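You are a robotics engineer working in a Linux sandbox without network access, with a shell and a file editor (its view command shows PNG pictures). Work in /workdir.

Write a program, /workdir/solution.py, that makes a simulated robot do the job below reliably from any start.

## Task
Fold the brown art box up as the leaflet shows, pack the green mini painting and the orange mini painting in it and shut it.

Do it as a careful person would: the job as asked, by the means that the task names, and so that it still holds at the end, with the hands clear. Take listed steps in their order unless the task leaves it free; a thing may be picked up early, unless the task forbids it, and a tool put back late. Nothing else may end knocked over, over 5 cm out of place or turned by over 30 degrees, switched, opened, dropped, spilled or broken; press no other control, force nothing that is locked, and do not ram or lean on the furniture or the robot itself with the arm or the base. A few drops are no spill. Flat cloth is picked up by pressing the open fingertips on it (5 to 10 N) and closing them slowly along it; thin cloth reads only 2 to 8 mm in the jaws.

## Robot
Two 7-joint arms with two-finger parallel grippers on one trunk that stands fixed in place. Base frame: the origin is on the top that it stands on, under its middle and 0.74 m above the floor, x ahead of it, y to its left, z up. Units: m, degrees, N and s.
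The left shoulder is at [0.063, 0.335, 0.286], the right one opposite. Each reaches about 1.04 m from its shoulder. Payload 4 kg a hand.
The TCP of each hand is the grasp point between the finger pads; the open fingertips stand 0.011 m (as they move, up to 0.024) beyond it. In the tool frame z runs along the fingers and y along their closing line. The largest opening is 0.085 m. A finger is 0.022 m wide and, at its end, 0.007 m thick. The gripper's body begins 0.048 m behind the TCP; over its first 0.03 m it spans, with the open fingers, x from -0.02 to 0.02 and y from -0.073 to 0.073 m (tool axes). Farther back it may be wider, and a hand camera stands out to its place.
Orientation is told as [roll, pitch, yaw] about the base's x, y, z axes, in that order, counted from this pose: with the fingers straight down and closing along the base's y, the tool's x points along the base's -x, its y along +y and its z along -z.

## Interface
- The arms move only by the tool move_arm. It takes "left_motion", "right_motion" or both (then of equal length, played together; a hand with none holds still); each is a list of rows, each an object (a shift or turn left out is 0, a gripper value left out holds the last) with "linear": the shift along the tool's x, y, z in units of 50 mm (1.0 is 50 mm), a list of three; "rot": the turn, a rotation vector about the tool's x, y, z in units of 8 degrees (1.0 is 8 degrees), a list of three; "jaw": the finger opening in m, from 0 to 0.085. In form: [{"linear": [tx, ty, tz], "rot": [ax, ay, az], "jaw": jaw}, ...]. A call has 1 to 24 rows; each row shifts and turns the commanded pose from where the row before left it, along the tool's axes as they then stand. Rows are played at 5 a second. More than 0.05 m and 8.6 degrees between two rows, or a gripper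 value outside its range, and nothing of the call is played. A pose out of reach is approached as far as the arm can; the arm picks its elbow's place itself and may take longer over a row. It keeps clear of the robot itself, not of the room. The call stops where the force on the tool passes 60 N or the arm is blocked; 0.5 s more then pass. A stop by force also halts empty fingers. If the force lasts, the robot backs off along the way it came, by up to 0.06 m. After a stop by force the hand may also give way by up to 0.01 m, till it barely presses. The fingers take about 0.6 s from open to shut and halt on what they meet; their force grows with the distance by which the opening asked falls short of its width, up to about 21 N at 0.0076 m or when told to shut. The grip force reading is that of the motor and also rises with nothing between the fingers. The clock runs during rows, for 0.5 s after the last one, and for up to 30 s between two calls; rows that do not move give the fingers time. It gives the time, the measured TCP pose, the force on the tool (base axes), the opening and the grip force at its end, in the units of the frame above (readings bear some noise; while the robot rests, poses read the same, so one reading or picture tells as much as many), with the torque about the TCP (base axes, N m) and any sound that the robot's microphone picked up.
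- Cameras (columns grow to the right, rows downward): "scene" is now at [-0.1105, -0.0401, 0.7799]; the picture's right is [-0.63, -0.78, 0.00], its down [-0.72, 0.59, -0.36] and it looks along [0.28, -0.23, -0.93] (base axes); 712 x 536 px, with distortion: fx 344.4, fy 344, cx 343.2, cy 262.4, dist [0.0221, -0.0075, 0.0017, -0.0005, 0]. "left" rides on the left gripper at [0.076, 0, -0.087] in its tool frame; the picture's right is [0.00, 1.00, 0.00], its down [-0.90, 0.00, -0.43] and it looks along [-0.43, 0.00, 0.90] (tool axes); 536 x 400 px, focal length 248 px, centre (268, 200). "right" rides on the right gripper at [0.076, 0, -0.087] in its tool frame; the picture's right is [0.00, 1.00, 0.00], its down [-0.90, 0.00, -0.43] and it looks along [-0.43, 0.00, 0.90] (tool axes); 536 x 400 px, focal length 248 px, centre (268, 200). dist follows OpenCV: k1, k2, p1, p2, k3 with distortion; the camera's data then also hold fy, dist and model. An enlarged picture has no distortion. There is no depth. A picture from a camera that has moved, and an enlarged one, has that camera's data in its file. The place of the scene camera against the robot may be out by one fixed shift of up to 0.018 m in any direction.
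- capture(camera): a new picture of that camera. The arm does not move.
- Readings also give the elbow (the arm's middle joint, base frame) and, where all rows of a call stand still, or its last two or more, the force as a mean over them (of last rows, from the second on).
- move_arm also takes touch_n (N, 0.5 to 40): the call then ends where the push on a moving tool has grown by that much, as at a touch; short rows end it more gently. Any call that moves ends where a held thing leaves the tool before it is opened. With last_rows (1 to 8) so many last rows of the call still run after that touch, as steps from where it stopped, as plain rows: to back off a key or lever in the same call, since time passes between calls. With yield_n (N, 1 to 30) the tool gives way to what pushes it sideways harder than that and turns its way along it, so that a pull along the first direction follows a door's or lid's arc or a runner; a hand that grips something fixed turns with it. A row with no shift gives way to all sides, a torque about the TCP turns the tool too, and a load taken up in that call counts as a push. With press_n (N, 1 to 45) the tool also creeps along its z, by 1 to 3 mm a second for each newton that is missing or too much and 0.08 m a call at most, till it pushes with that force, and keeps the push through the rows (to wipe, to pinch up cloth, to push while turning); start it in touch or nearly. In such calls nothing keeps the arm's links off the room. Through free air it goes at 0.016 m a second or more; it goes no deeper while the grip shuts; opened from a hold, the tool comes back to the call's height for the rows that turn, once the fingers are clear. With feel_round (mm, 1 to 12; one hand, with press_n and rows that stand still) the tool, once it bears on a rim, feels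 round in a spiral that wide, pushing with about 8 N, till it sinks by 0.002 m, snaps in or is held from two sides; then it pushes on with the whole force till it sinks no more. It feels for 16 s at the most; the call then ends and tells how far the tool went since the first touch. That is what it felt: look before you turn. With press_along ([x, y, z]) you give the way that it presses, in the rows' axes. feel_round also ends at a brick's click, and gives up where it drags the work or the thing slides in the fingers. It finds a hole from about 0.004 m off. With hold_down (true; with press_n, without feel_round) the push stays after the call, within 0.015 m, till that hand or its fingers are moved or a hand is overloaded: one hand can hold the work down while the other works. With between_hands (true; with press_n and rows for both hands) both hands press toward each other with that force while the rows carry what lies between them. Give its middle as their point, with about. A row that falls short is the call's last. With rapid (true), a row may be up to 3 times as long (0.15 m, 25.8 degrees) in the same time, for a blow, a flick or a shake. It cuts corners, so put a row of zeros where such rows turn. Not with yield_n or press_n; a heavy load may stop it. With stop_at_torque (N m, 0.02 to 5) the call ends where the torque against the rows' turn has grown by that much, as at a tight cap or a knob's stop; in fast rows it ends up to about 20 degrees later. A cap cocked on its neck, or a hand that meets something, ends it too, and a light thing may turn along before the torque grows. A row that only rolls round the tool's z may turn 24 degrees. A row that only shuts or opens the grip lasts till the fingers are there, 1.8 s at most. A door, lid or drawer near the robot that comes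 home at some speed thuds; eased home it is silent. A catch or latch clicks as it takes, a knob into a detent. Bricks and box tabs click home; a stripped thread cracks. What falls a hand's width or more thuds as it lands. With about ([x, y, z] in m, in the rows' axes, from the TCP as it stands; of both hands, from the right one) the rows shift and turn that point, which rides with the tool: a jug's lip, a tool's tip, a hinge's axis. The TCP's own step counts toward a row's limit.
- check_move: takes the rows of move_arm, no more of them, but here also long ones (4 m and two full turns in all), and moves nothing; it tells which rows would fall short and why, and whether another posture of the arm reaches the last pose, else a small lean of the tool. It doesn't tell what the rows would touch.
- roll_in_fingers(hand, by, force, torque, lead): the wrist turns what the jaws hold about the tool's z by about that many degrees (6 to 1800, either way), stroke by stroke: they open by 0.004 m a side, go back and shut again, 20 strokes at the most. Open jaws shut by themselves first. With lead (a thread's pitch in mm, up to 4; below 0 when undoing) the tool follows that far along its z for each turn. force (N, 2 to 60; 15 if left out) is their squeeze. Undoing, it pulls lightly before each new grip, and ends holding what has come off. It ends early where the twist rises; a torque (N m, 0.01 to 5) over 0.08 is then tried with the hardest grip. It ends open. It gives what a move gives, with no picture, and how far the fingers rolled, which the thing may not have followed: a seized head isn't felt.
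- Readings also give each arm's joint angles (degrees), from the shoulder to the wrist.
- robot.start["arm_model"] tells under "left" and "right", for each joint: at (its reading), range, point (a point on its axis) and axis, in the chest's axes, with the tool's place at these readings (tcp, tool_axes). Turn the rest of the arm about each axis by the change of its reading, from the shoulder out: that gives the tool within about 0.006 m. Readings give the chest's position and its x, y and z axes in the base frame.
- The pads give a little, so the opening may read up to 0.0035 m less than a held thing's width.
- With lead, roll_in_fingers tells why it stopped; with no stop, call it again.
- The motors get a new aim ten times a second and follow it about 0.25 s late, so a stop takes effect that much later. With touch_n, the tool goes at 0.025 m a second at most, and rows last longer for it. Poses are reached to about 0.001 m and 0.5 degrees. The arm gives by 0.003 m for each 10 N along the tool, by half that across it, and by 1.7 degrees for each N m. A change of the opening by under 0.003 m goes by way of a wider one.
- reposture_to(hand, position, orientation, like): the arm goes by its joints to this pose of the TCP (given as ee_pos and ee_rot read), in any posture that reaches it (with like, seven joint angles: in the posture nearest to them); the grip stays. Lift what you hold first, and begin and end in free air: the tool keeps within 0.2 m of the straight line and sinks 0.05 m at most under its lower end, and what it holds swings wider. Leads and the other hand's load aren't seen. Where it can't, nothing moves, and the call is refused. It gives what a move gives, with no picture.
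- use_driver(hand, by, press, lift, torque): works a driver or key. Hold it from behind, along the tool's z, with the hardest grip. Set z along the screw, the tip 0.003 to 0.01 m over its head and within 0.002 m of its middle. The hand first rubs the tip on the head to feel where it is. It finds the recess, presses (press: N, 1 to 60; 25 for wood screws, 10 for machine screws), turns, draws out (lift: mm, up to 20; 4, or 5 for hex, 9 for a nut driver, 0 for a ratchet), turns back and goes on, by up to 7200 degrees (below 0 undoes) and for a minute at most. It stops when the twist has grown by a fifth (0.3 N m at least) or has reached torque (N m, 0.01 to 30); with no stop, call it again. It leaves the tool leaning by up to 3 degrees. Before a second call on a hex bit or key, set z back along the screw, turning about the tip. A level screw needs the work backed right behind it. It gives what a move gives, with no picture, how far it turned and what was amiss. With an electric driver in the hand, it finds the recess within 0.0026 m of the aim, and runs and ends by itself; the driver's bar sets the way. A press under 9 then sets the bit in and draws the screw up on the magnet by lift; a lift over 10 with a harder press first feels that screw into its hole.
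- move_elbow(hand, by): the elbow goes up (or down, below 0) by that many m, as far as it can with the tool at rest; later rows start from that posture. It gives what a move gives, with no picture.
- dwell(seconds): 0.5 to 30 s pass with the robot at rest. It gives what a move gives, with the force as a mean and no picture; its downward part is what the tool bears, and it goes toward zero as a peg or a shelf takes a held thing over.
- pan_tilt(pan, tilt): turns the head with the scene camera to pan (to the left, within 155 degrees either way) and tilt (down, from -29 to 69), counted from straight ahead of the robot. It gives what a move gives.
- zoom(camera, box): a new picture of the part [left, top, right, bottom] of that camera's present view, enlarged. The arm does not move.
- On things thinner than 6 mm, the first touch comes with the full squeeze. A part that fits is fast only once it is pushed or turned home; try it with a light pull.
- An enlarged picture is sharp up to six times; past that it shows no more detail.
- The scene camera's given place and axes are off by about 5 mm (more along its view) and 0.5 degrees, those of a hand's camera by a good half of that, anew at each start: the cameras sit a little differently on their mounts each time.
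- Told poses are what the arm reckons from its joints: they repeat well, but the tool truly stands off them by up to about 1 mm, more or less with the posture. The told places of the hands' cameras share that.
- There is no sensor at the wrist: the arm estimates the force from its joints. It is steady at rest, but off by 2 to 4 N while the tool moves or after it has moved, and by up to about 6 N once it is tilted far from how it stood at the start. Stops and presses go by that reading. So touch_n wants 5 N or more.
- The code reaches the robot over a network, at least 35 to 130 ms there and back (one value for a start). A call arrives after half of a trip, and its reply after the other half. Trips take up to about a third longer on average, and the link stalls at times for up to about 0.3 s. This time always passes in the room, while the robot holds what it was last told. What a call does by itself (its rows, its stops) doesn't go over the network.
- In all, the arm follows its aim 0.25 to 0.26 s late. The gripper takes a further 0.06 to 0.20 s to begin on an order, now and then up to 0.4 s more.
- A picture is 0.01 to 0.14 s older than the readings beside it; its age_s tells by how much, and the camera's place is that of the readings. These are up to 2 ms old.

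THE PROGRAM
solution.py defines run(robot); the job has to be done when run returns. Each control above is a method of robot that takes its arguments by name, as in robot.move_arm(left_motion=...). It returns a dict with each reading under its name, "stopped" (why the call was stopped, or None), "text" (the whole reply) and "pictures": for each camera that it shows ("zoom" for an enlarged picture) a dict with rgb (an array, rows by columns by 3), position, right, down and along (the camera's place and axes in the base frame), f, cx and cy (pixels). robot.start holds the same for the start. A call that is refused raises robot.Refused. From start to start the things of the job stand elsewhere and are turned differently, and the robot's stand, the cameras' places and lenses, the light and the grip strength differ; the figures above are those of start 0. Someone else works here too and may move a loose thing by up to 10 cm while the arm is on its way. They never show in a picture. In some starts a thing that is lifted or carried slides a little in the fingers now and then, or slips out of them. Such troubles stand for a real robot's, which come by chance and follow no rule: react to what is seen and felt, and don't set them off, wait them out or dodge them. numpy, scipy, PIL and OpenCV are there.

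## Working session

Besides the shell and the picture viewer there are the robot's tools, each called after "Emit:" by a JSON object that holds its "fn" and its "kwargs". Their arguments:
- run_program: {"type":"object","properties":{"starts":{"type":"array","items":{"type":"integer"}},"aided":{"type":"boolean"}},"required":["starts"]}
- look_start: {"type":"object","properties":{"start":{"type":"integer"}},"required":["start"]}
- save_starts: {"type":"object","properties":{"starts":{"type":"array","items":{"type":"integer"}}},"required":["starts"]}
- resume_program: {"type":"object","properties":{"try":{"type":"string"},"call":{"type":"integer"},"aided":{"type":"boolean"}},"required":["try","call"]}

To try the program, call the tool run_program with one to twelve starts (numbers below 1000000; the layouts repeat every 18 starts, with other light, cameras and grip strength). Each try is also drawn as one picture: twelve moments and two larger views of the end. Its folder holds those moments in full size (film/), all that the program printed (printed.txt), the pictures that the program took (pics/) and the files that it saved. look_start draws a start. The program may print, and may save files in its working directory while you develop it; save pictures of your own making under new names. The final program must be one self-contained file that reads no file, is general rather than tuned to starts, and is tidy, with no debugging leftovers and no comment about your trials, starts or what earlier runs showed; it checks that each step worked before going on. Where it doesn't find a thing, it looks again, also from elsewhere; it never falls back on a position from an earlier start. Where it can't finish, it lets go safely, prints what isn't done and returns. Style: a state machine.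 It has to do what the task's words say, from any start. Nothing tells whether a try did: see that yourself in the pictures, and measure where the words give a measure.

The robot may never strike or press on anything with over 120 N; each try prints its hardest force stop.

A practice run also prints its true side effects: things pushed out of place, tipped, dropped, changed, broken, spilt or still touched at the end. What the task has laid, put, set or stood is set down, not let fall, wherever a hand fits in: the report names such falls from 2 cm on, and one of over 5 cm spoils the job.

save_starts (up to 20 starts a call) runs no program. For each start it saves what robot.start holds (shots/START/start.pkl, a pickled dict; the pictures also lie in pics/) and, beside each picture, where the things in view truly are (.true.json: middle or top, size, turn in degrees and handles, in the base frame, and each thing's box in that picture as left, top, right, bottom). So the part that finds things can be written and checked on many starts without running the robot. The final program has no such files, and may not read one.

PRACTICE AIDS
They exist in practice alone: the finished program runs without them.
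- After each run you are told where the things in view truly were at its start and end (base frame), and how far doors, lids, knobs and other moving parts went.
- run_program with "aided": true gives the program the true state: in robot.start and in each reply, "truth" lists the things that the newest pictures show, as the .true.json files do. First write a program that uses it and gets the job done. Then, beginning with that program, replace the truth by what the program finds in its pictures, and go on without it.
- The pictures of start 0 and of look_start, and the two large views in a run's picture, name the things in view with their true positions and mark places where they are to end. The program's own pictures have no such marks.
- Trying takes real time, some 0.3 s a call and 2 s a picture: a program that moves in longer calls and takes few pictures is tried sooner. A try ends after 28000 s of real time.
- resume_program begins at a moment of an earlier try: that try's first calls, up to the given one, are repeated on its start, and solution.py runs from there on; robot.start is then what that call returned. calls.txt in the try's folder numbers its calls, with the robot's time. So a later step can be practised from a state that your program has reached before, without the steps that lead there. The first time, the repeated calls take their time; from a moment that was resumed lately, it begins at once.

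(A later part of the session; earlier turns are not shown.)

```bash
cd /workdir; sed -n '/^def run/,$p' runs/031_start10/solution.py | head -8; head -8 runs/031_start10/printed.txt | cut -c1-220; grep -h "left the tool" runs/*/printed.txt | sort | uniq -c | cut -c1-250 | head -5; grep -h -B2 -A3 "^grip\|^over" runs/01[0-9]*/printed.txt runs/02[0-3]*/printed.txt | grep -v ANG | cut -c1-150 | grep "w=0.0[45]" | head -12; grep -rh "STOPPED" runs/*/printed.txt | cut -c1-200 | sort | uniq -c | sort -rn | head
```

```text
def run(robot):
    g=Rig(robot); B=Frame([0.315,-0.123],-2)
    R=B.ori(-90)
    g.go('right',at(B,(62,0,70),R)); g.go('right',at(B,(62,0,50),R))
    g.go('right',at(B,(62,0,37),R),step=0.003); g.show('top',['right']); look(g,'right')
    g.go('right',at(B,(62,0,70),R)); look(g,'right')
    unhold(g,'left'); g.go('left',*[at(B,(-80,110,90),B.ori(a)) for a in(-90,0,80)])
    B2=Frame([0.36,-0.10],0); shift_box(g,B,B2); look(g,'right'); B=tframe(g) if g.truth else B2
top | r e=[-0.6 -0.4  8.9] da=0.2 F=[-4.5, -4.9, 21.4] w=0.0
 ANG fw=89.3 iw=95.7 lbe=88.8 lfe=89.5 ls=88.7 rbe=90.9 rs=88.7 wt=83.3 ([0.315, -0.123, 0.001], 88.0, 0)
 ANG fw=89.3 iw=95.3 lbe=88.8 lfe=89.5 ls=88.7 rbe=90.9 rs=88.7 wt=83.7 ([0.315, -0.123, 0.001], 88.0, 0)
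grip | r e=[-0.9  0.2 -0.1] da=0.3 F=[-1.0, -0.3, 1.4] w=0.0096
 ANG fw=89.3 iw=95.7 lbe=88.7 lfe=89.5 ls=88.7 rbe=90.9 rs=88.7 wt=83.2 ([0.359, -0.1, 0.002], 90.0, 0)
push | l e=[-0.6  4.4  0.8] da=0.8 F=[0.9, 9.6, 4.6] w=0.0 | r e=[-0.7 -0.7  8.4] da=0.5 F=[0.8, 1.4, 23.8] w=0.0
60 | l e=[-0.3 -0.5  0.7] da=0.2 F=[-1.2, 0.1, 0.8] w=0.0 | r e=[-0.9 -1.1  8.4] da=0.5 F=[0.6, 0.2, 24.0] w=0.0
 ANG iw=95.7 lbe=88.7 lfe=89.5 ls=88.7 rbe=90.9 rs=88.7 wt=83.2 ([0.358, -0.1, 0.002], 91.0, 0)
      1   >>> stopped in row 15 (right hand) the held thing left the tool; the commanded pose is now the measured one
      1   >>> stopped in row 17 (right hand) the held thing left the tool; the commanded pose is now the measured one
      1   >>> stopped in row 4 (right hand) the held thing left the tool; the commanded pose is now the measured one
      1 STOPPED stopped in row 15 (right hand): the held thing left the tool; the commanded pose is now the measured one
      1 STOPPED stopped in row 17 (right hand): the held thing left the tool; the commanded pose is now the measured one
      1 STOPPED stopped in row 4 (right hand): the held thing left the tool; the commanded pose is now the measured one
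      1 STOPPED stopped in row 17 (right hand): the held thing left the tool; the commanded pose is now the measured one
      1 STOPPED stopped in row 15 (right hand): the held thing left the tool; the commanded pose is now the measured one
      1 STOPPED stopped in row 13 (right hand): the force on the tool passed its limit at 60 N (the readings are from after the stop); the commanded pose is now the measured one
      1 STOPPED stopped in row 1 (right hand): the force on the tool passed its limit at 66 N (the readings are from after the stop); the commanded pose is now the measured one
      1 STOPPED None
```

```bash
cd /workdir; ls; ls dev src; cat src/a_core.py
```

```text
__pycache__
dev
pics
runs
shots
solution.py
src
start0
dev:
build.sh
chk.py
fake.py
kin.py
lib0.py
lib1.py
maps.py
mont.py
pic.py
pr.sh
run.sh
vt.py

src:
a_core.py
b_vision.py
dbg.py
"""Fold the brown art box, pack the two mini paintings in it and shut it.

Lengths are in mm and angles in degrees; metres appear only where the robot is called.
The box frame sits in the middle of the box's floor, x toward the front wall and y to the left.
"""
from collections import namedtuple
from itertools import product

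import cv2
import numpy as np
from scipy.optimize import least_squares
from scipy.spatial.transform import Rotation

# ---------------------------------------------------------------- geometry

X, Y, Z = np.eye(3)
FINGERS_DOWN = np.diag([-1.0, 1.0, -1.0])
SIDE = {"left": 1, "right": -1}
OTHER = {"left": "right", "right": "left"}
SHOULDER = {hand: np.array([60.0, 330.0 * side]) for hand, side in SIDE.items()}
WRIST = 310.0           # from the TCP back to the wrist
FINGER_HALF = 11.0      # half a finger's width
SHUT_HALF = 7.3         # half the thickness of the two shut fingertips
GIVE = 1 / 3.0          # mm that an arm yields for each newton

Pose = namedtuple("Pose", "p R jaw", defaults=[None])


class Trouble(Exception):
    """A step did not go as planned."""


def unit(angle):
    return np.array([np.cos(np.radians(angle)), np.sin(np.radians(angle))])


def bearing(v):
    return np.degrees(np.arctan2(v[1], v[0]))


def wrap(angle, period=360):
    return (angle + period / 2) % period - period / 2


def turn(rotvec):
    return Rotation.from_rotvec(np.radians(rotvec)).as_matrix()


def rotvec(R):
    return np.degrees(Rotation.from_matrix(R).as_rotvec())


def attitude(camera, lean=0, toward=0):
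    """Tool axes with the camera on the bearing `camera` and the wrist leaning toward `toward`."""
    return turn(lean * np.r_[unit(toward + 90), 0]) @ turn((camera + 180) * Z) @ FINGERS_DOWN


def finger_reach(opening):
    """How far the fingertips stand beyond the TCP."""
    return np.interp(opening, [0, 20, 40, 60, 85], [24, 23.3, 21.3, 17.8, 11])


def raised(pose, by):
    return pose._replace(p=pose.p + by * Z)


class Frame:
    """A place and a heading on the table."""

    def __init__(self, x=0.0, y=0.0, yaw=0.0):
        self.x, self.y, self.yaw = float(x), float(y), float(yaw)
        self.origin = np.array([self.x, self.y, 0.0])
        self.R = turn(self.yaw * Z)

    def __repr__(self):
        return f"({self.x:.1f}, {self.y:.1f}) mm, {self.yaw:.1f} degrees"

    def to_base(self, points):
        points = np.asarray(points, float)
        n = points.shape[-1]
        return points @ self.R[:n, :n].T + self.origin[:n]

    def to_local(self, points):
        points = np.asarray(points, float)
        n = points.shape[-1]
        return (points - self.origin[:n]) @ self.R[:n, :n]

    def child(self, x=0, y=0, yaw=0):
        return Frame(*self.to_base([x, y]), self.yaw + yaw)

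    def tip(self, x, y, z, R, opening=0, inner_edge=False):
        """The pose that puts the fingertips' middle (or their edge away from the camera) at x, y, z."""
        R = self.R @ R
        offset = [-FINGER_HALF if inner_edge else 0, 0, finger_reach(opening)]
        return Pose(self.to_base([x, y, z]) - R @ offset, R, opening)


BASE = Frame()

# ---------------------------------------------------------------- the arms


class Arms:
    """Turns absolute poses into the robot's relative rows and keeps its latest readings."""

    def __init__(self, robot):
        self.robot = robot
        self.readings = robot.start
        self.aim = {hand: self.pose(hand) for hand in SIDE}
        self.sounds = ""

    def pose(self, hand):
        R = Rotation.from_euler("xyz", self.readings[hand + "_ee_rot"], degrees=True).as_matrix()
        return Pose(1000 * np.array(self.readings[hand + "_ee_pos"]), R @ FINGERS_DOWN)

    def force(self, hand):
        return np.array(self.readings[hand + "_wrist_force"], float)

    def opening(self, hand):
        return 1000 * self.readings[hand + "_grip_width"]

    def lag(self, hand):
        """How far the tool stands off its aim."""
        return self.pose(hand).p - self.aim[hand].p

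    def take(self, reply):
        if "left_ee_pos" in reply:
            self.readings = reply
        self.sounds += " " + str(reply.get("heard") or "")
        return reply

    def wait(self, seconds):
        self.take(self.robot.dwell(seconds=seconds))

    @staticmethod
    def fill(start, way, step, swing):
        """Poses along `way` that lie at most `step` mm and `swing` degrees apart."""
        poses = []
        for goal in way:
            shift, spin = goal.p - start.p, rotvec(start.R.T @ goal.R)
            n = max(1, int(np.ceil(max(np.linalg.norm(shift) / step, np.linalg.norm(spin) / swing) - 1e-6)))
            poses += [Pose(start.p + shift * i / n, start.R @ turn(spin * i / n), goal.jaw) for i in range(1, n + 1)]
            start = goal
        return poses

    @staticmethod
    def rows(start, poses):
        rows = []
        for pose in poses:
            row = {"linear": (start.R.T @ (pose.p - start.p) / 50).tolist(),
                   "rot": (rotvec(start.R.T @ pose.R) / 8).tolist()}
            if pose.jaw is not None:
                row["jaw"] = float(np.clip(pose.jaw, 0, 85)) / 1000
            rows.append(row)
            start = pose
        return rows

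    def move(self, ways, step=45, swing=8.4, **options):
        """Play the hands' ways together. Returns whether a touch, if one was asked for, ended them."""
        todo = {hand: self.fill(self.aim[hand], way, step, swing) for hand, way in ways.items()}
        while any(todo.values()):
            n = min(24, max(map(len, todo.values())))
            part = {hand: (poses + n * (poses or [self.aim[hand]])[-1:])[:n] for hand, poses in todo.items()}
            rows = {hand + "_motion": self.rows(self.aim[hand], poses) for hand, poses in part.items()}
            reply = self.take(self.robot.move_arm(**rows, **options))
            why = reply["stopped"] or ("out of reach" if "out of reach" in reply["text"] else None)
            if not why:
                self.aim.update({hand: poses[-1] for hand, poses in part.items()})
                todo = {hand: poses[n:] for hand, poses in todo.items()}
                continue
            meant, self.aim = self.aim, {hand: self.pose(hand) for hand in SIDE}
            if "left the tool" in why and "row " in why:
                done = int(why.split("row ")[1].split()[0])
                rest = {hand: todo.get(hand, [])[done:] or part.get(hand, [meant[hand]])[-1:] for hand in SIDE}
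                todo = {hand: self.fill(self.aim[hand], way, step, swing) for hand, way in rest.items()}
            elif "touch_n" in options and "reach" not in why:
                return True
            else:
                raise Trouble(f"a move stopped: {why}")
        return False

    def go(self, hand, *way, **options):
        return self.move({hand: list(way)}, **options)

    def polar(self, hand, pose):
        """A pose as (wrist's distance and bearing from the shoulder, height, roll, two leans)."""
        axis = np.cross(-Z, pose.R[:, 2])
        lean = axis * np.degrees(np.arcsin(min(1.0, np.linalg.norm(axis)))) / max(np.linalg.norm(axis), 1e-9)
        arm = (pose.p - WRIST * pose.R[:, 2])[:2] - SHOULDER[hand]
        roll = wrap(bearing(turn(-lean) @ pose.R[:, 0]) - bearing(arm))
        return np.array([np.linalg.norm(arm), bearing(arm), pose.p[2], roll, lean[0], lean[1]])

    def route(self, hand, goal, height, start=None):
        """Up to `height`, round the shoulder without winding the wrist up, and down to the goal."""
        here = start or self.aim[hand]
        a, b = (self.polar(hand, raised(pose, max(0, height - pose.p[2]))) for pose in (here, goal))
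        if start is None:
            wound = -SIDE[hand] * self.readings[hand + "_joint angles"][6]
            a[3] = wound + wrap(a[3] - wound)
        change = np.abs(b - a)
        n = int(np.ceil(max(change[[0, 2]].max() / 40, np.radians(change[1]) * max(a[0], b[0]) / 40,
                            np.hypot(b[1] + b[3] - a[1] - a[3], np.linalg.norm(change[4:])) / 8, 1)))
        way = []
        for distance, direction, z, roll, *lean in np.linspace(a, b, n + 1)[0 if here.p[2] < height - 1 else 1:]:
            R = turn([*lean, 0]) @ attitude(direction + roll)
            way.append(Pose(np.r_[SHOULDER[hand] + distance * unit(direction) + WRIST * R[:2, 2], z], R, goal.jaw))
        if here.p[2] < height - 1:
            way[0] = way[0]._replace(jaw=None)
        return way + [goal] * bool(goal.p[2] < height - 1)

    def travel(self, height=120, **goals):
        """Take hands to poses in free air, keeping the TCPs at least `height` up on the way."""
        self.move({hand: self.route(hand, goal, height) for hand, goal in goals.items()})
        for hand in goals:
            off = self.pose(hand)
            if np.linalg.norm(self.lag(hand)) > 1.8 or np.linalg.norm(rotvec(off.R.T @ self.aim[hand].R)) > 1:
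                self.aim[hand] = off
                self.go(hand, goals[hand])

    def can_reach(self, hand, *goals, height=120):
        """Whether the hand could travel to each of the poses in turn."""
        way, start = [], None
        for goal in goals:
            route = self.route(hand, goal, height, start)
            way += route[:1] + route[1:-2][::8] + route[1:][-2:]
            start = goal
        try:
            reply = self.robot.check_move(**{hand + "_motion": self.rows(self.aim[hand], way)})
        except self.robot.Refused:
            return False
        return "short" not in reply["text"]
```

```bash
cd /workdir; cat src/b_vision.py; cat src/dbg.py; cat dev/build.sh
```

```text
# ---------------------------------------------------------------- the box as a model

CARD = 3.0
PAINTING = np.array([76.0, 51.0, 16.0])


def band(x0, x1, half0, half1=None):
    return [(x0, -half0), (x1, -(half1 or half0)), (x1, half1 or half0), (x0, half0)]


def list_panels():
    """name: (parent, a point of its crease, the way it lies from the crease, its outline when flat)."""
    panels = {
        "floor": (None, (0, 0), 0, band(-66.5, 66.5, 76.5)),
        "front wall": ("floor", (66.5, 0), 0, band(66.5, 109.7, 77)),
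        "wall top": ("front wall", (109.7, 0), 0, band(109.7, 116.4, 74)),
        "inner wall": ("wall top", (116.4, 0), 0, band(116.4, 157, 71)),
        "back wall": ("floor", (-66.5, 0), 180, band(-66.5, -109.5, 77)),
        "lid": ("back wall", (-109.5, 0), 180, band(-109.5, -232, 72.5)),
        "flap": ("lid", (-232, 0), 180, band(-232, -268, 67, 55.5)),
    }
    halves = {
        "side": ("floor", (0, 76.5), 90, [(-63.3, 76.5), (63.3, 76.5), (63.3, 119.5), (-63.3, 119.5)]),
        "front ear": ("{} side", (63.3, 0), 0, [(63.3, 80), (118, 80), (118, 108), (99, 117.3), (63.3, 117.3)]),
        "back ear": ("{} side", (-63.3, 0), 180,
                     [(-63.3, 80), (-113.5, 80), (-113.5, 108), (-94, 117.3), (-63.3, 117.3)]),
        "tab": ("inner wall", (157, 0), 0, [(157, 25), (160.2, 25), (160.2, 59), (157, 59)]),
        "wing": ("lid", (0, 72.3), 90, [(-116.5, 72.3), (-120.5, 80.5), (-131.5, 92.5), (-154.7, 107),
                                        (-213.5, 107), (-226.5, 72.3)]),
    }
    for (hand, side), (name, (parent, crease, way, outline)) in product(SIDE.items(), halves.items()):
        panels[f"{hand} {name}"] = (parent.format(hand), np.multiply(crease, (1, side)), way * side,
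                                    np.multiply(outline, (1, side)))
    return panels


PANELS = list_panels()


def slabs(folds):
    """The corners of every panel in the box frame, for the fold angles given by name."""
    placed, corners = {None: (np.eye(3), np.zeros(3))}, {}
    for name, (parent, crease, way, outline) in PANELS.items():
        R, t = placed[parent]
        pivot, bend = np.r_[crease, CARD / 2], turn(folds.get(name, 0) * np.r_[unit(way - 90), 0])
        R, t = placed[name] = R @ bend, t + R @ (pivot - bend @ pivot)
        corners[name] = np.array([(x, y, z) for z in (0, CARD) for x, y in outline]) @ R.T + t
    return corners


# ---------------------------------------------------------------- pictures

MOUNT_ERROR = {"scene": np.repeat([12, 0.5], 3), "left": np.repeat([3, 0.3], 3), "right": np.repeat([3, 0.3], 3)}


class Grid:
    """Square cells on the table, rows along the frame's x and columns along its y."""

    def __init__(self, frame, xs, ys, cell):
        self.frame, self.cell, self.corner = frame, cell, np.array([xs[0], ys[0]], float)
        self.xs, self.ys = (np.arange(a, b + cell / 2, cell) for a, b in (xs, ys))
        self.points = frame.to_base(np.stack(np.meshgrid(self.xs, self.ys, indexing="ij"), -1))

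    def index(self, points):
        return (self.frame.to_local(points) - self.corner) / self.cell

    def paint(self, shapes):
        """Which cells lie in the convex hulls of the given sets of points."""
        mask = np.zeros(self.points.shape[:2], np.uint8)
        for shape in shapes:
            hull = cv2.convexHull(np.round(16 * self.index(shape)[:, ::-1]).astype(np.int32))
            cv2.fillConvexPoly(mask, hull, 1, shift=4)
        return mask

    def look_up(self, image, points):
        i = np.clip(np.round(self.index(points)).astype(int), 0, np.array(image.shape[:2]) - 1)
        return image[i[..., 0], i[..., 1]]


class View:
    """A picture whose colours are logarithms of their share of the table's white."""

    def __init__(self, camera, shot, mounts):
        self.camera, self.shot, self.mounts = camera, shot, mounts
        colour = np.log(np.asarray(shot["rgb"], np.float32) + 6)
        low, high = np.percentile(colour[..., 2], [80, 96])
        self.colour = colour - np.median(colour[(colour[..., 2] >= low) & (colour[..., 2] <= high)], axis=0)

    def place(self, mount=None):
        """The camera's true place and axes, given how it sits on its mount."""
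        mount = self.mounts[self.camera] if mount is None else mount
        axes = np.array([self.shot[key] for key in ("right", "down", "along")], float).T
        return 1000 * np.asarray(self.shot["position"], float) + axes @ mount[:3], axes @ turn(mount[3:])

    def rays(self, points, height=0.0):
        eye, axes = self.place()
        return (np.concatenate([points, np.full(points.shape[:-1] + (1,), height)], -1) - eye) @ axes

    def read(self, points, height=0.0):
        """The colours seen toward a 2-D array of x, y points at one height; NaN outside the picture."""
        rays, shot = self.rays(points, height), self.shot
        x, y = np.moveaxis(rays[..., :2] / np.maximum(rays[..., 2:], 1e-3), -1, 0)
        r2 = np.minimum(x * x + y * y, 3)
        k1, k2, p1, p2, k3 = shot.get("dist", np.zeros(5))
        k = 1 + r2 * (k1 + r2 * (k2 + r2 * k3))
        u = shot["cx"] - 0.5 + shot["f"] * (x * k + 2 * p1 * x * y + p2 * (r2 + 2 * x * x))
        v = shot["cy"] - 0.5 + shot.get("fy", shot["f"]) * (y * k + 2 * p2 * x * y + p1 * (r2 + 2 * y * y))
        u, v = (np.clip(w, -9, 9999).astype(np.float32) for w in (u, v))
        return cv2.remap(self.colour, u, v, cv2.INTER_LINEAR, borderValue=(np.nan,) * 3)

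    def shadow(self, points, mount=None):
        """Where points appear on the table's plane."""
        eye = self.place(mount)[0]
        return eye[:2] + (points - eye)[:, :2] * eye[2] / np.maximum(eye[2] - points[:, 2:], 20)


def tint(colour):
    return colour[..., 0] - colour[..., 2]


def ramp(value, zero, one):
    return np.clip((value - zero) / (one - zero), 0, 1)


def card_likeness(colour):
    """+1 on brown card, -1 off it, 0 where the picture does not tell."""
    t, yellow = tint(colour), colour[..., 1] - colour[..., 2]
    like = ramp(t, 0.25, 0.42) * ramp(t, 1.25, 1.0) * ramp(yellow / np.maximum(t, 0.1), 0.3, 0.45)
    return np.nan_to_num((2 * like - 1) * ramp(colour[..., 0], -1.7, -1.3))


# ---------------------------------------------------------------- finding the box


def silhouette(view, box, folds):
    return [view.shadow(box.to_base(corners)) for corners in slabs(folds).values()]


def search_box(view, guess, folds, span, yaw_span):
    """The coarse pose, within the spans, whose silhouette best matches the card in the picture."""
    cell, ring = 4.0, np.ones((9, 9), np.uint8)
    best = (-np.inf, guess)
    for yaw in np.arange(-yaw_span, yaw_span + 1, 3):
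        frame = guess.child(yaw=yaw)
        inside = Grid(frame, (-340, 220), (-180, 180), cell).paint(silhouette(view, frame, folds))
        kernel = 2.0 * inside - cv2.dilate(inside, ring) - 0.7 * cv2.erode(inside, ring)
        grid = Grid(frame, (-340 - span, 220 + span), (-180 - span, 180 + span), cell)
        card = card_likeness(view.read(grid.points)).astype(np.float32)
        score = cv2.matchTemplate(card, kernel.astype(np.float32), cv2.TM_CCORR) / np.abs(kernel).sum()
        at = np.array(np.unravel_index(score.argmax(), score.shape))
        if score.max() > best[0]:
            best = (score.max(), frame.child(*(at * cell - span)))
    return best[1]


def outline(view, box, folds, skip):
    """Points of the model (box frame) that lie on its silhouette, with their outward directions."""
    points, normals, corners = [], [], slabs(folds)
    shapes = dict(zip(corners, silhouette(view, box, folds)))
    for name, shape in shapes.items():
        hull = cv2.convexHull(shape.astype(np.float32), returnPoints=False).ravel()
        for i, j in zip(hull, np.roll(hull, -1)):
            along = shape[j] - shape[i]
            length = np.linalg.norm(along)
            if length > 9 and name not in skip:
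                normal = np.array([along[1], -along[0]]) / length
                normal *= np.sign(normal @ (shape[i] - shape.mean(0)))
                shares = np.linspace(3, length - 3, int(length / 4))[:, None] / length
                points += list(corners[name][i] + shares * (corners[name][j] - corners[name][i]))
                normals += [normal] * len(shares)
    points, normals = np.array(points), np.array(normals)
    grid = Grid(box, (-400, 260), (-230, 230), 1.0)
    mask, seen = grid.paint(shapes.values()), view.shadow(box.to_base(points))
    free = ~np.any([grid.look_up(mask, seen + d * normals) for d in (2, 4, 7)], axis=0)
    return points[free], normals[free]


def match_outline(view, box, folds, skip, reach):
    """Pairs outline points with the card's edge seen near them; also counts the points in sight."""
    points, normals = outline(view, box, folds, skip)
    seen = view.shadow(box.to_base(points))
    offsets = np.arange(-reach - 3, reach + 3.1, 0.5)
    lines = seen[:, None] + offsets[:, None] * normals[:, None]
    colour = np.mean([view.read(lines + d * normals[:, None, ::-1] * (1, -1)) for d in (-1.3, 0, 1.3)], axis=0)
    in_sight = np.isfinite(colour).all((1, 2)) & (np.nan_to_num(colour[:, -1, 0]) > -1.3)
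    profile = np.clip(np.nan_to_num(tint(colour)), 0, 0.7)
    kernel = np.array([[1, 2, 2, 3, 3, 2, 0, -2, -3, -3, -2, -2, -1]], np.float32) / 13
    step = cv2.filter2D(profile, -1, kernel)[:, 6:-6]
    row, i = np.arange(len(step)), (step * (1 - 0.3 * np.abs(offsets[6:-6]) / reach))[:, 1:-1].argmax(1) + 1
    before, peak, after = step[row, i - 1], step[row, i], step[row, i + 1]
    found = offsets[6 + i] + 0.25 * np.clip((after - before) / np.maximum(2 * peak - before - after, 1e-6), -2, 2)
    good = in_sight & (peak > 0.17) & (np.abs(found) < reach - 0.6)
    return points[good], normals[good], view.rays((seen + found[:, None] * normals)[good]), in_sight.sum()


def fit_box(views, box, folds, skip=(), calibrate=False):
    """Refine the box's pose, and if asked the cameras' mounts, on the silhouette's edges.

    Returns the pose and the share of the outline in sight that agrees with it.
    """
    cameras = sorted({view.camera for view in views}) if calibrate else []
    mounts, start = views[0].mounts, box
    for reach in (10, 5, 3):
        matches = [match_outline(view, box, folds, skip, reach) for view in views]
        if sum(len(match[0]) for match in matches) < 25:
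            return box, 0.0

        def misses(x):
            frame, found = Frame(*x[:3]), []
            tried = {**mounts, **dict(zip(cameras, x[3:].reshape(-1, 6)))}
            for view, (points, normals, rays, _) in zip(views, matches):
                eye, axes = view.place(tried[view.camera])
                rays = rays @ axes.T
                edge = eye[:2] - rays[:, :2] * eye[2] / rays[:, 2:]
                found.append(np.sum((view.shadow(frame.to_base(points), tried[view.camera]) - edge) * normals, 1))
            return np.concatenate(found)

        def cost(x):
            miss = misses(x) / (reach / 5)
            priors = [x[3 + 6 * i:9 + 6 * i] / MOUNT_ERROR[camera] for i, camera in enumerate(cameras)]
            return np.concatenate([0.5 * np.sign(miss) * np.sqrt(np.log1p(miss ** 2)),
                                   (x[:3] - [start.x, start.y, start.yaw]) / 20, *priors])

        x = least_squares(cost, np.concatenate([[box.x, box.y, box.yaw], *[mounts[c] for c in cameras]]),
                          x_scale="jac", max_nfev=25).x
        box = Frame(*x[:3])
        mounts.update(zip(cameras, x[3:].reshape(-1, 6)))
    return box, np.sum(np.abs(misses(x)) < 1.5) / max(sum(match[3] for match in matches), 1)


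def fold_angle(view, box, folds, name, angles):
    """The first of the angles at which that panel's silhouette matches the picture about as well as at any."""
    grid = Grid(box, (-400, 260), (-200, 200), 1.0)
    card = card_likeness(view.read(grid.points))
    score = np.array([np.sum(card * grid.paint(silhouette(view, box, {**folds, name: a}))) for a in angles])
    return float(angles[np.argmax(score > score.max() - 6)])


# ---------------------------------------------------------------- finding the paintings and the table

# How each flower differs from its white margin, in red and in blue, each less green.
HUES = {"green": np.array([-0.15, -0.06]), "orange": np.array([0.11, -0.14])}


def painting_scores(colour, hue, cell, yaw):
    """For every cell: how much it looks like the middle of a canvas with that flower, and how sharp its rim is."""
    cells = np.arange(-int(52 / cell), int(52 / cell) + 1) * cell
    local = Frame(yaw=yaw).to_local(np.stack(np.meshgrid(cells, cells, indexing="ij"), -1))
    depth = np.min(PAINTING[:2] / 2 - np.abs(local), axis=-1)
    margin, blur = (depth > 1.5) & (depth < 7), max(2.0, cell)

    def mean(image, weight):
        return cv2.filter2D(np.ascontiguousarray(image, np.float32), -1, (weight / weight.sum()).astype(np.float32))

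    chroma = colour[..., [0, 2]] - colour[..., 1:2]
    flower = mean(chroma, np.linalg.norm(local / (22, 15), axis=-1) < 1) - mean(chroma, margin)
    strength = flower @ HUES[hue] / (HUES[hue] @ HUES[hue])
    off_hue = np.linalg.norm(flower - strength[..., None] * HUES[hue], axis=-1)
    white = ramp(np.ptp(colour, axis=-1), 0.4, 0.2) * ramp(colour[..., 2], -0.9, -0.5)
    clean = np.min([mean(white, margin & (local @ unit(a) > 10)) for a in range(0, 360, 90)], axis=0)
    light = np.clip(colour[..., 2], np.median(colour[..., 2]) - 0.5, None)
    rim = mean(light, ramp(np.abs(depth - blur), blur, 0)) - mean(light, ramp(np.abs(depth + blur), blur, 0))
    return ramp(strength, 0.2, 0.55) * ramp(strength, 2.2, 1.6) * ramp(off_hue, 0.11, 0.06) * ramp(clean, 0.5, 0.8), rim


def find_painting(view, hue, grid, height=PAINTING[2]):
    """The painting's pose (x along its long side) if the picture shows it within the grid."""
    def best(grid, yaws):
        colour, found = np.nan_to_num(view.read(grid.points, height), nan=-3), []
        for yaw in yaws:
            likeness, rim = painting_scores(colour, hue, grid.cell, yaw)
            score = likeness * np.clip(rim, 0, 0.6)
            at = np.unravel_index(score.argmax(), score.shape)
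            found.append((score[at], Frame(*grid.points[at], grid.frame.yaw + yaw)))
        return max(found, key=lambda entry: entry[0])

    score, pose = best(grid, range(-90, 90, 12))
    if score > 0.04:
        score, pose = best(Grid(pose, (-62, 62), (-62, 62), 1.0), np.arange(-12, 12.1, 1.5))
    return pose if score > 0.09 else None


def table_edges(view):
    """The x of the table's front edge and the y of its right edge."""
    grid = Grid(BASE, (-40, 700), (-1000, 500), 2.0)
    colour = view.read(grid.points)
    light = cv2.GaussianBlur(colour[..., 2], (0, 0), 1)
    top = np.nan_to_num(ramp(np.abs(tint(colour)), 0.2, 0.1) * ramp(light, -0.6, -0.35))
    drop = np.nan_to_num(ramp(light[:-6] - light[6:], 0.1, 0.8)) * top[:-6]
    front = np.argmax(cv2.GaussianBlur(drop.sum(1), (0, 0), 1.5).ravel() * (grid.xs[3:-3] > 250)) + 3
    drop = (np.nan_to_num(ramp(light[:, 6:] - light[:, :-6], 0.1, 0.5)) * top[:, 6:])[:front]
    right = np.argmax(cv2.GaussianBlur(drop.sum(0), (0, 0), 1.5).ravel() * (grid.ys[3:-3] < -250)) + 3
    return grid.xs[front], grid.ys[right]


def clutter(view, grid, known):
    """Cells under coloured things that are larger than a painting and not among the known shapes."""
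    colour = np.nan_to_num(view.read(grid.points))
    coloured = (colour.max(-1) - colour.min(-1) > 0.45) & ~cv2.dilate(grid.paint(known), np.ones((9, 9))).astype(bool)
    coloured = cv2.morphologyEx(coloured.astype(np.uint8), cv2.MORPH_OPEN, np.ones((3, 3)))
    count, labels, stats, _ = cv2.connectedComponentsWithStats(coloured)
    return coloured & (stats[:, cv2.CC_STAT_AREA] * grid.cell ** 2 > 2 * PAINTING[0] * PAINTING[1])[labels]



# ================================================================ DEV ONLY
import json as _json
np.set_printoptions(precision=1, suppress=True, linewidth=200)
class Spy:
    def __init__(s, robot):
        s.r = robot; s.start = robot.start; s.Refused = robot.Refused; s.truth = {}; s.n = 0; s.tag = ''; s.t = 0
        s.note(robot.start)
    def note(s, r):
        s.t = r.get('time_s', s.t)
        if r.get('pictures') and r.get('truth') is not None:
            s.now = {t['name'].replace('brown art box ', ''): t for t in r['truth']}; s.truth.update(s.now)
        if r.get('heard'): print('   heard', r['heard'])
        if r.get('stopped'): print('   stopped', r['stopped'])
        if 'out of reach' in r['text']: print('   >>', [l for l in r['text'].split('\n') if 'reach' in l])
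        return r
    def angles(s):
        b = s.truth.get('brown art box')
        return ' '.join(f"{''.join(w[0] for w in k.split())}={v['now']:.0f}" for k, v in sorted(s.truth.items()) if 'now' in v and abs(v['now']) > 0.5) + (f" box {b['centre'][0]*1000:.0f},{b['centre'][1]*1000:.0f},{b['yaw']-90:.0f} t{b['tilt']}" if b else '')
    def frame(s, name):
        t = s.truth[name]; return Frame(t['centre'][0] * 1000, t['centre'][1] * 1000, t['yaw'] - 90)
    def __getattr__(s, k):
        f = getattr(s.r, k)
        def call(**kw):
            r = s.note(f(**kw))
            if k in ('capture', 'zoom'):
                s.n += 1; (c, p), = r['pictures'].items()
                _json.dump({'tag': s.tag, 'cam': c, 'position': [float(v) for v in p['position']], 'truth': r.get('truth'), 't': s.t}, open(f'note_{s.n:03d}.json', 'w'))
            return r
        return call
#!/bin/bash
# usage: dev/build.sh parts... [< body]
cd /workdir; (for f in "$@"; do if [ $f = - ]; then cat; else cat src/$f*.py; fi; done) > solution.py; python3 -m py_compile solution.py
```

```bash
cd /workdir; cat dev/lib1.py
```

```text
HAND={1:'left',-1:'right'}
def cs(a): return np.cos(np.radians(a)),np.sin(np.radians(a))
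def ext(w): return np.interp(w,[0,20,40,60,85],[24,23.3,21.3,17.8,11])
def at(B,xyz,R,w=0,off=(0,0)):
    "pose with the point off (tool x,y in mm) of the fingertips' plane at xyz of the box"
    return (B.p(*xyz)-R@np.array([off[0],off[1],ext(w)])/1000,R,w/1000)
def lift(g,h,z=0.12):
    p,R=g.cmd[h]; return (np.array([p[0],p[1],max(p[2],z)]),R)
def holder(B,s,x=10,y=44,z=None,cam=80,lean=17,toward=80,n=0):
    R=B.ori(cam*s,lean,toward*s)
    p,R,w=at(B,(x,y*s,3+low(R)+(2 if not n else 0) if z is None else z),R)
    return (p-Z*n/3000,R,w)
def wait(g,t): g.note(g.robot.dwell(seconds=t))
def look(g,h,tag=''): g.cap(h); g.angles(tag)
def raise_side(g,B,s,over=5):
    h,o=HAND[s],HAND[-s]; V=B.ori(90*s); L=B.ori(90*s,15,90*s)
    lead=lambda y,z,R: at(B,(0,y*s,z),R,0,(-11,0))
    arc=lambda a,r,R,dz=0: lead(76.5+r*cs(a)[0],dz+r*cs(a)[1],R)
    g.move(**{o:[holder(B,-s,z=70),holder(B,-s)],h:[lead(127,70,V),lead(127,8,V)]})
    g.go(o,holder(B,-s,n=28),step=0.004)
    g.go(h,lead(127,-0.5,V),lead(113.5,-0.5,V),step=0.005); g.show('push')
    g.go(h,*[arc(a,37,V,-0.5) for a in range(5,61,5)]); g.show('60')
    def on(a,r=35,d=0):
        c,sn=cs(a); return lead(76.5+r*c+(1.5-d)*sn,1.5+r*sn-(1.5-d)*c,B.ori(90*s,min(15,(a-60)/3),90*s))
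    W=[on(a) for a in range(70,143,8)]
    g.go(h,*W,on(150,36),on(150,37,2.5),on(150,37,over)); wait(g,5); g.show('over'); look(g,h)
    g.go(h,*W[::-1],lead(110,70,V)); look(g,h,'rest')
def fold_ear(g,B,s,e,over=152):
    h=HAND[s]; lean=18 if (s,e)==(-1,-1) else 0; R=B.ori(0,lean,0); z=24
    def pose(x,y,w,z=z):
        "working finger's pad face at y, its middle at x"
        return at(B,(x*e,(y+w/2)*s,z),R,w)
    def on(a,r=33,w=52):
        c,sn=cs(a); back=12.5*np.clip((100-a)/20,0,1)
        return (63.3+r*c+1.5*sn+11+np.tan(np.radians(lean))*18*np.clip((120-a)/30,0,1),76.5-r*sn+1.5*c+back,w)
    x0=on(-52)
    g.go(h,pose(*x0,z=70),pose(*x0))
    W=[pose(*on(a)) for a in range(-40,81,15)]+[pose(*on(a,r,w)) for a,r,w in((92,33,48),(104,34,44),(115,36,44))]
    reach=24; c,sn=cs(180-over); yi=78-reach*sn/c-1.5/c; mid=(79.5+yi)/2; x=63.3-reach+11
    W+=[pose(x,45,41)]+[pose(x,79.5-w,w) for w in(35,30,25,21,79.5-yi,79.5-yi)]
    g.go(h,*W); g.show('ear',[h]); look(g,h)
    wait(g,4)
    g.go(h,pose(x,yi,79.5-yi,z=50),pose(x,yi,79.5-yi,z=70),step=0.012); look(g,h,'rest')
def drag(g,B,h,d,x=20):
    R=B.ori(-90)
    g.go(h,(B.p(x,0,50),R,0.085),(B.p(x,0,9.7),R))
    g.go(h,(B.p(x+d[0],d[1],9.7),R),step=0.01); g.go(h,(B.p(x+d[0],d[1],70),R))
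def dir2(a): return np.array(cs(a))
def chain(t1,beta):
    H2=np.array([66.5,1.5])+43.2*dir2(t1)
    return H2,H2+6.7*dir2(t1+min(90,0.8*beta))
def curl_pose(B,t1,beta,lean,r=32):
    H3=chain(t1,beta)[1]; n=dir2(t1+beta-90)
    q=H3+r*dir2(t1+beta)+n*(1.5+11*abs(n@dir2(-lean)))
    return at(B,(q[0],-15,q[1]),B.ori(0,lean,0))
def unhold(g,h,z=0.1):
    g.go(h,lift(g,h,z)); g.sync(h)
def resume_held(g,h,d):
    p,R=g.meas(h); g.cmd[h]=(p-np.array([0,0,d]),R)
def back_holder(B,n=0,z=None): return holder(B,1,x=-40,y=0,z=z,cam=180,lean=26,toward=180,n=n)

CURL=[(0,0,35,26),(15,5,35,26),(30,10,35,26),(45,12,35,26),(60,12,33,26),(75,12,30,26),(88,15,25,26),(89,35,22,26),(89,55,20,27),(89,75,18,29),(89,95,18,32),(89,110,18,35),(89,125,18,37),(89,135,18,38)]

def straddle(B,ox,oz,lean,w):
    "the outer finger's tip edge at ox, oz"
    R=B.ori(-90,lean,0)
    return at(B,(ox-w/2*cs(lean)[0],0,oz+w/2*cs(lean)[1]),R,w)
def rock(B,lean,w,jaw=None,depth=26,dz=0):
    "the outer pad on the front wall's top corner"
    p,R,_=straddle(B,68-depth*cs(lean)[1],45+dz-depth*cs(lean)[0],lean,w)
    return (p,R,(w if jaw is None else jaw)/1000)
def fold_flat(g,B,h,hinge,az,L,hold,over=150,extra=3,tilt=0):
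    "hinge: x,y; az: the flap's outward direction; hold: (hand, f(n,z))"
    F=Frame(B.p(*hinge,0),B.yaw+az); o,hp=hold
    T=F.R@rot(X,tilt)@F.R.T; dz=6.5*abs(cs(tilt)[1])
    lead=lambda x,z,lean=0: at(F,(x,0,z+dz),T@F.ori(0,lean,0),0,(-11,0))
    def on(a,r,d=0):
        c,sn=cs(a); return lead(r*c+(1.5-d)*sn,1.5+r*sn-(1.5-d)*c,min(15,(a-60)/3))
    g.move(**{o:[hp(z=70),hp()],h:[lead(L+8,70),lead(L+8,8)]})
    g.go(o,hp(n=30),step=0.004)
    g.go(h,lead(L+8,-0.5),lead(L-6,-0.5),step=0.005); g.show('push')
    g.go(h,*[lead((L-6)*cs(a)[0],(L-6)*cs(a)[1]-0.5) for a in range(5,61,5)]); g.show('60'); look(g,h)
    W=[on(a,L-8) for a in range(70,143,8)]
    g.go(h,*W,on(over,L-7),on(over,L-7,extra)); wait(g,5); g.show('over'); look(g,h)
    g.go(h,*W[::-1],lead(L-10,70)); look(g,h,'rest')
def presser(B,x,y,cam,lean,toward):
    R=B.ori(cam,lean,toward)
    def f(z=None,n=0):
        p,_,w=at(B,(x,y,3+low(R)+(0 if n else 2) if z is None else z),R)
        return (p-Z*n/3000,R,w)
    return f
def shift_box(g,B,B2,h='right'):
    P=lambda F,z,w:at(F,(63.2,0,z),F.ori(-90),w)
    g.go(h,P(B,70,30),P(B,18,30)); g.go(h,P(B,18,0)); g.show('grip',[h])
    g.go(h,P(B2,18,0),step=0.012,ang=4); g.go(h,P(B2,18,30)); g.go(h,P(B2,70,30))
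def lid_pose(B,tb,be,r,lean,press=0,y=0):
    C=np.array([-66.5,1.5])+43*dir2(180-tb); u=dir2(180-tb-be); n=dir2(270-tb-be)
    q=C+r*u+n*(1.5+11*abs(n@dir2(lean))-press)
    return at(B,(q[0],y,q[1]),B.ori(180,lean,180))
def raise_lid(g,B):
    hp=presser(B,3,0,0,33,0)
    lead=lambda x,z,lean=0: at(B,(x,0,z),B.ori(180,lean,180),0,(-11,0))
    g.move(right=[hp(z=70),hp()],left=[lead(-243,70),lead(-243,8)])
    g.go('right',hp(n=30),step=0.004)
    g.go('left',lead(-243,-0.5),lead(-228.5,-0.5),step=0.005); g.show('push')
    g.go('left',*[lead(-109.5-119*cs(a)[0],119*cs(a)[1]-0.5) for a in range(5,61,5)]); g.show('60'); look(g,'left')
    g.go('left',lid_pose(B,30,45,95,10),lid_pose(B,50,35,60,25),step=0.015); g.show('mid'); look(g,'left')
    g.go('left',lid_pose(B,65,30,10,30),lid_pose(B,80,30,-5,30),lid_pose(B,90,0,-10,30,2),step=0.015); g.show('up'); look(g,'left')
    wait(g,5)
    g.go('left',lid_pose(B,50,30,0,30,-10),lid_pose(B,50,30,60,25,-20),step=0.02); look(g,'left','rest')
def fold2(g,B,h,hinge,az,L,hold,over=150,extra=3,tilt=0,name='',comp=12):
    F=Frame(B.p(*hinge,0),B.yaw+az); o,hp=hold
    T=F.R@rot(X,tilt)@F.R.T; dz=6.5*abs(cs(tilt)[1])
    lead=lambda x,z,lean=0: at(F,(x,0,z+dz),T@F.ori(0,lean,0),0,(-11,0))
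    def sh(t):
        if t not in('off','rest'): return
        p,R=g.meas(h); q=F.inv(p+R@np.array([-0.011,0,0.024])); g.cap(h)
        print(t,np.round(q,1),np.round(F.R.T@g.r[h+'_wrist_force'],1),g.truth.get(name,{}).get('now'),'holder',np.round(F.R.T@(g.meas(o)[0]-g.cmd[o][0])*1000,1),np.round(F.R.T@g.r[o+'_wrist_force'],1))
    def on(a,r,d=0):
        c,sn=cs(a); return lead(r*c+(1.5-d)*sn,1.5+r*sn-(1.5-d)*c,np.clip((a-60)/3,0,15))
    g.move(**{o:[hp(z=70),hp()],h:[lead(L+8,70),lead(L+8,8)]})
    g.go(o,hp(n=40),step=0.004)
    g.go(h,lead(L+8,-0.5),lead(L-comp,-0.5),step=0.005); sh('push')
    def arc(a):
        c,sn=cs(a); ft=min(a/4,6); return lead(L*c-comp*(c+ft/20*sn),L*sn-0.5-comp*0.7*(sn-ft/20*c))
    for A in((5,10,15),(20,25,30),(35,40,45),(50,55)): g.go(h,*[arc(a) for a in A]); sh(A[-1])
    g.go(h,lead(L*0.6+4,L*0.8),lead(L+6,L*0.6),lead(L+6,3),step=0.015); sh('off')
    g.go(h,*[lead(L*cs(a)[0]-1,max(3,L*cs(a)[1]-11)) for a in(25,35,45,55,65)]); sh('65')
    W=[on(a,L-10) for a in range(78,min(143,over),8)]
    g.go(h,*W,on(over,L-7),on(over,L-7,extra)); wait(g,5); sh('over')
    g.go(h,*W[::-1],lead(L-10,70)); sh('rest')
def flap_pose(B,tb,w,out=0,bias=5):
    tilt=tb+7+min(bias,tb); E=np.array([-66.5,1.5])+165.5*dir2(180-tb); q=E+(12+out)*dir2(83-tb)
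    return at(B,(q[0],30,q[1]),B.ori(90,tilt,0),w)
def push_pose(B,tb,be,r,press=0,y=20):
    C=np.array([-66.5,1.5])+43*dir2(180-tb); u=dir2(180-tb-be); n=dir2(270-tb-be)
    q=C+r*u+n*(1.5+7.3*abs(n[0])-press)
    return at(B,(q[0],y,q[1]),B.ori(90))
def edge_pose(B,tb,below=15,y=20):
    E=np.array([-66.5,1.5])+166*dir2(180-tb)
    return at(B,(E[0]-8.8,y,E[1]-below),B.ori(90))
def raise_back(g,B):
    g.move(right=[holder(B,-1,z=70),holder(B,-1)],left=[flap_pose(B,0,30,50),flap_pose(B,0,30)])
    g.go('right',holder(B,-1,n=25),step=0.004)
    g.go('left',flap_pose(B,0,3)[:2]+(0,)); g.show('pinch'); look(g,'left')
    g.go('left',*[flap_pose(B,a,3)[:2] for a in range(3,25,3)]); g.show('24'); look(g,'left')
    g.go('left',*[flap_pose(B,a,3)[:2] for a in range(28,53,4)]); g.show('52'); wait(g,3); look(g,'left')
    g.go('left',*[flap_pose(B,a,3)[:2] for a in range(48,27,-4)]); 
    g.go('left',flap_pose(B,28,30)); g.go('left',flap_pose(B,28,30,45)); look(g,'left','free')
    g.go('left',edge_pose(B,22,-60),edge_pose(B,22,5))
    g.go('left',*[edge_pose(B,a) for a in range(25,61,5)]); g.show('60'); look(g,'left')
    g.go('left',*[edge_pose(B,a) for a in range(65,96,5)]); g.show('95'); look(g,'left')
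    g.go('left',*[push_pose(B,90,a,108) for a in range(10,41,5)]); g.show('b40'); wait(g,4); look(g,'left')
    g.go('left',push_pose(B,90,20,108),push_pose(B,90,0,108),edge_pose(B,75),edge_pose(B,65),edge_pose(B,65,-40)); look(g,'left','rest')
def pack(g,B,h,c,yaw,y,lean=0):
    P=Frame(c,yaw); G=lambda F,x,y,z,j:at(F,(x,y,z+8*cs(lean)[1]*0),F.ori(0,lean,0),51)[:2]+(j/1000,)
    g.go(h,G(P,0,0,120,80)); g.go(h,G(P,0,0,7,80)); g.go(h,G(P,0,0,7,0)); g.show('grip',[h])
    g.go(h,G(P,0,0,100,0)); g.go(h,G(B,3,y,100,0),step=0.03); g.show('over',[h]); g.cap(h)
    g.go(h,G(B,3,y,30,0),step=0.02); g.go(h,G(B,3,y,10,0),step=0.005); g.show('down',[h])
    g.go(h,G(B,3,y,10,56)); g.show('open',[h]); g.go(h,G(B,3,y,100,56)); look(g,h)

def flap_pose(B,tb,w,out=0,fl=88):
    tilt=max(0,tb+fl-90); E=np.array([-66.5,1.5])+165.5*dir2(180-tb); q=E+(12+out)*dir2(90-tilt)
    return at(B,(q[0],30,q[1]),B.ori(90,tilt,0),w)
def raise_back(g,B):
    hp=presser(B,8,-10,-45,36,-45); fp=lambda tb,w,out=0:flap_pose(B,tb,w,out,max(70,90-tb/2))
    g.move(right=[hp(z=70),hp()],left=[fp(0,70,50),fp(0,70)])
    g.go('right',hp(n=28),step=0.004)
    g.go('left',fp(0,3)[:2]+(0,)); g.show('pinch')
    g.go('left',*[fp(a,3)[:2] for a in list(range(3,25,3))+list(range(28,69,4))]); g.show('68'); wait(g,3); look(g,'left')
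    g.go('left',*[fp(a,3)[:2] for a in range(64,35,-4)])
    g.go('left',fp(36,40)); g.go('left',fp(36,40,45)); look(g,'left','free')
    g.go('left',at(B,(-255,20,150),B.ori(90)),at(B,(-255,20,45),B.ori(90)))
    g.go('left',*[edge_pose(B,a,25) for a in range(25,101,5)]); g.show('100'); wait(g,4); look(g,'left')
    g.go('left',edge_pose(B,85,25),edge_pose(B,70,25),edge_pose(B,50,25),edge_pose(B,45,25),edge_pose(B,45,-60)); look(g,'left','rest')
```

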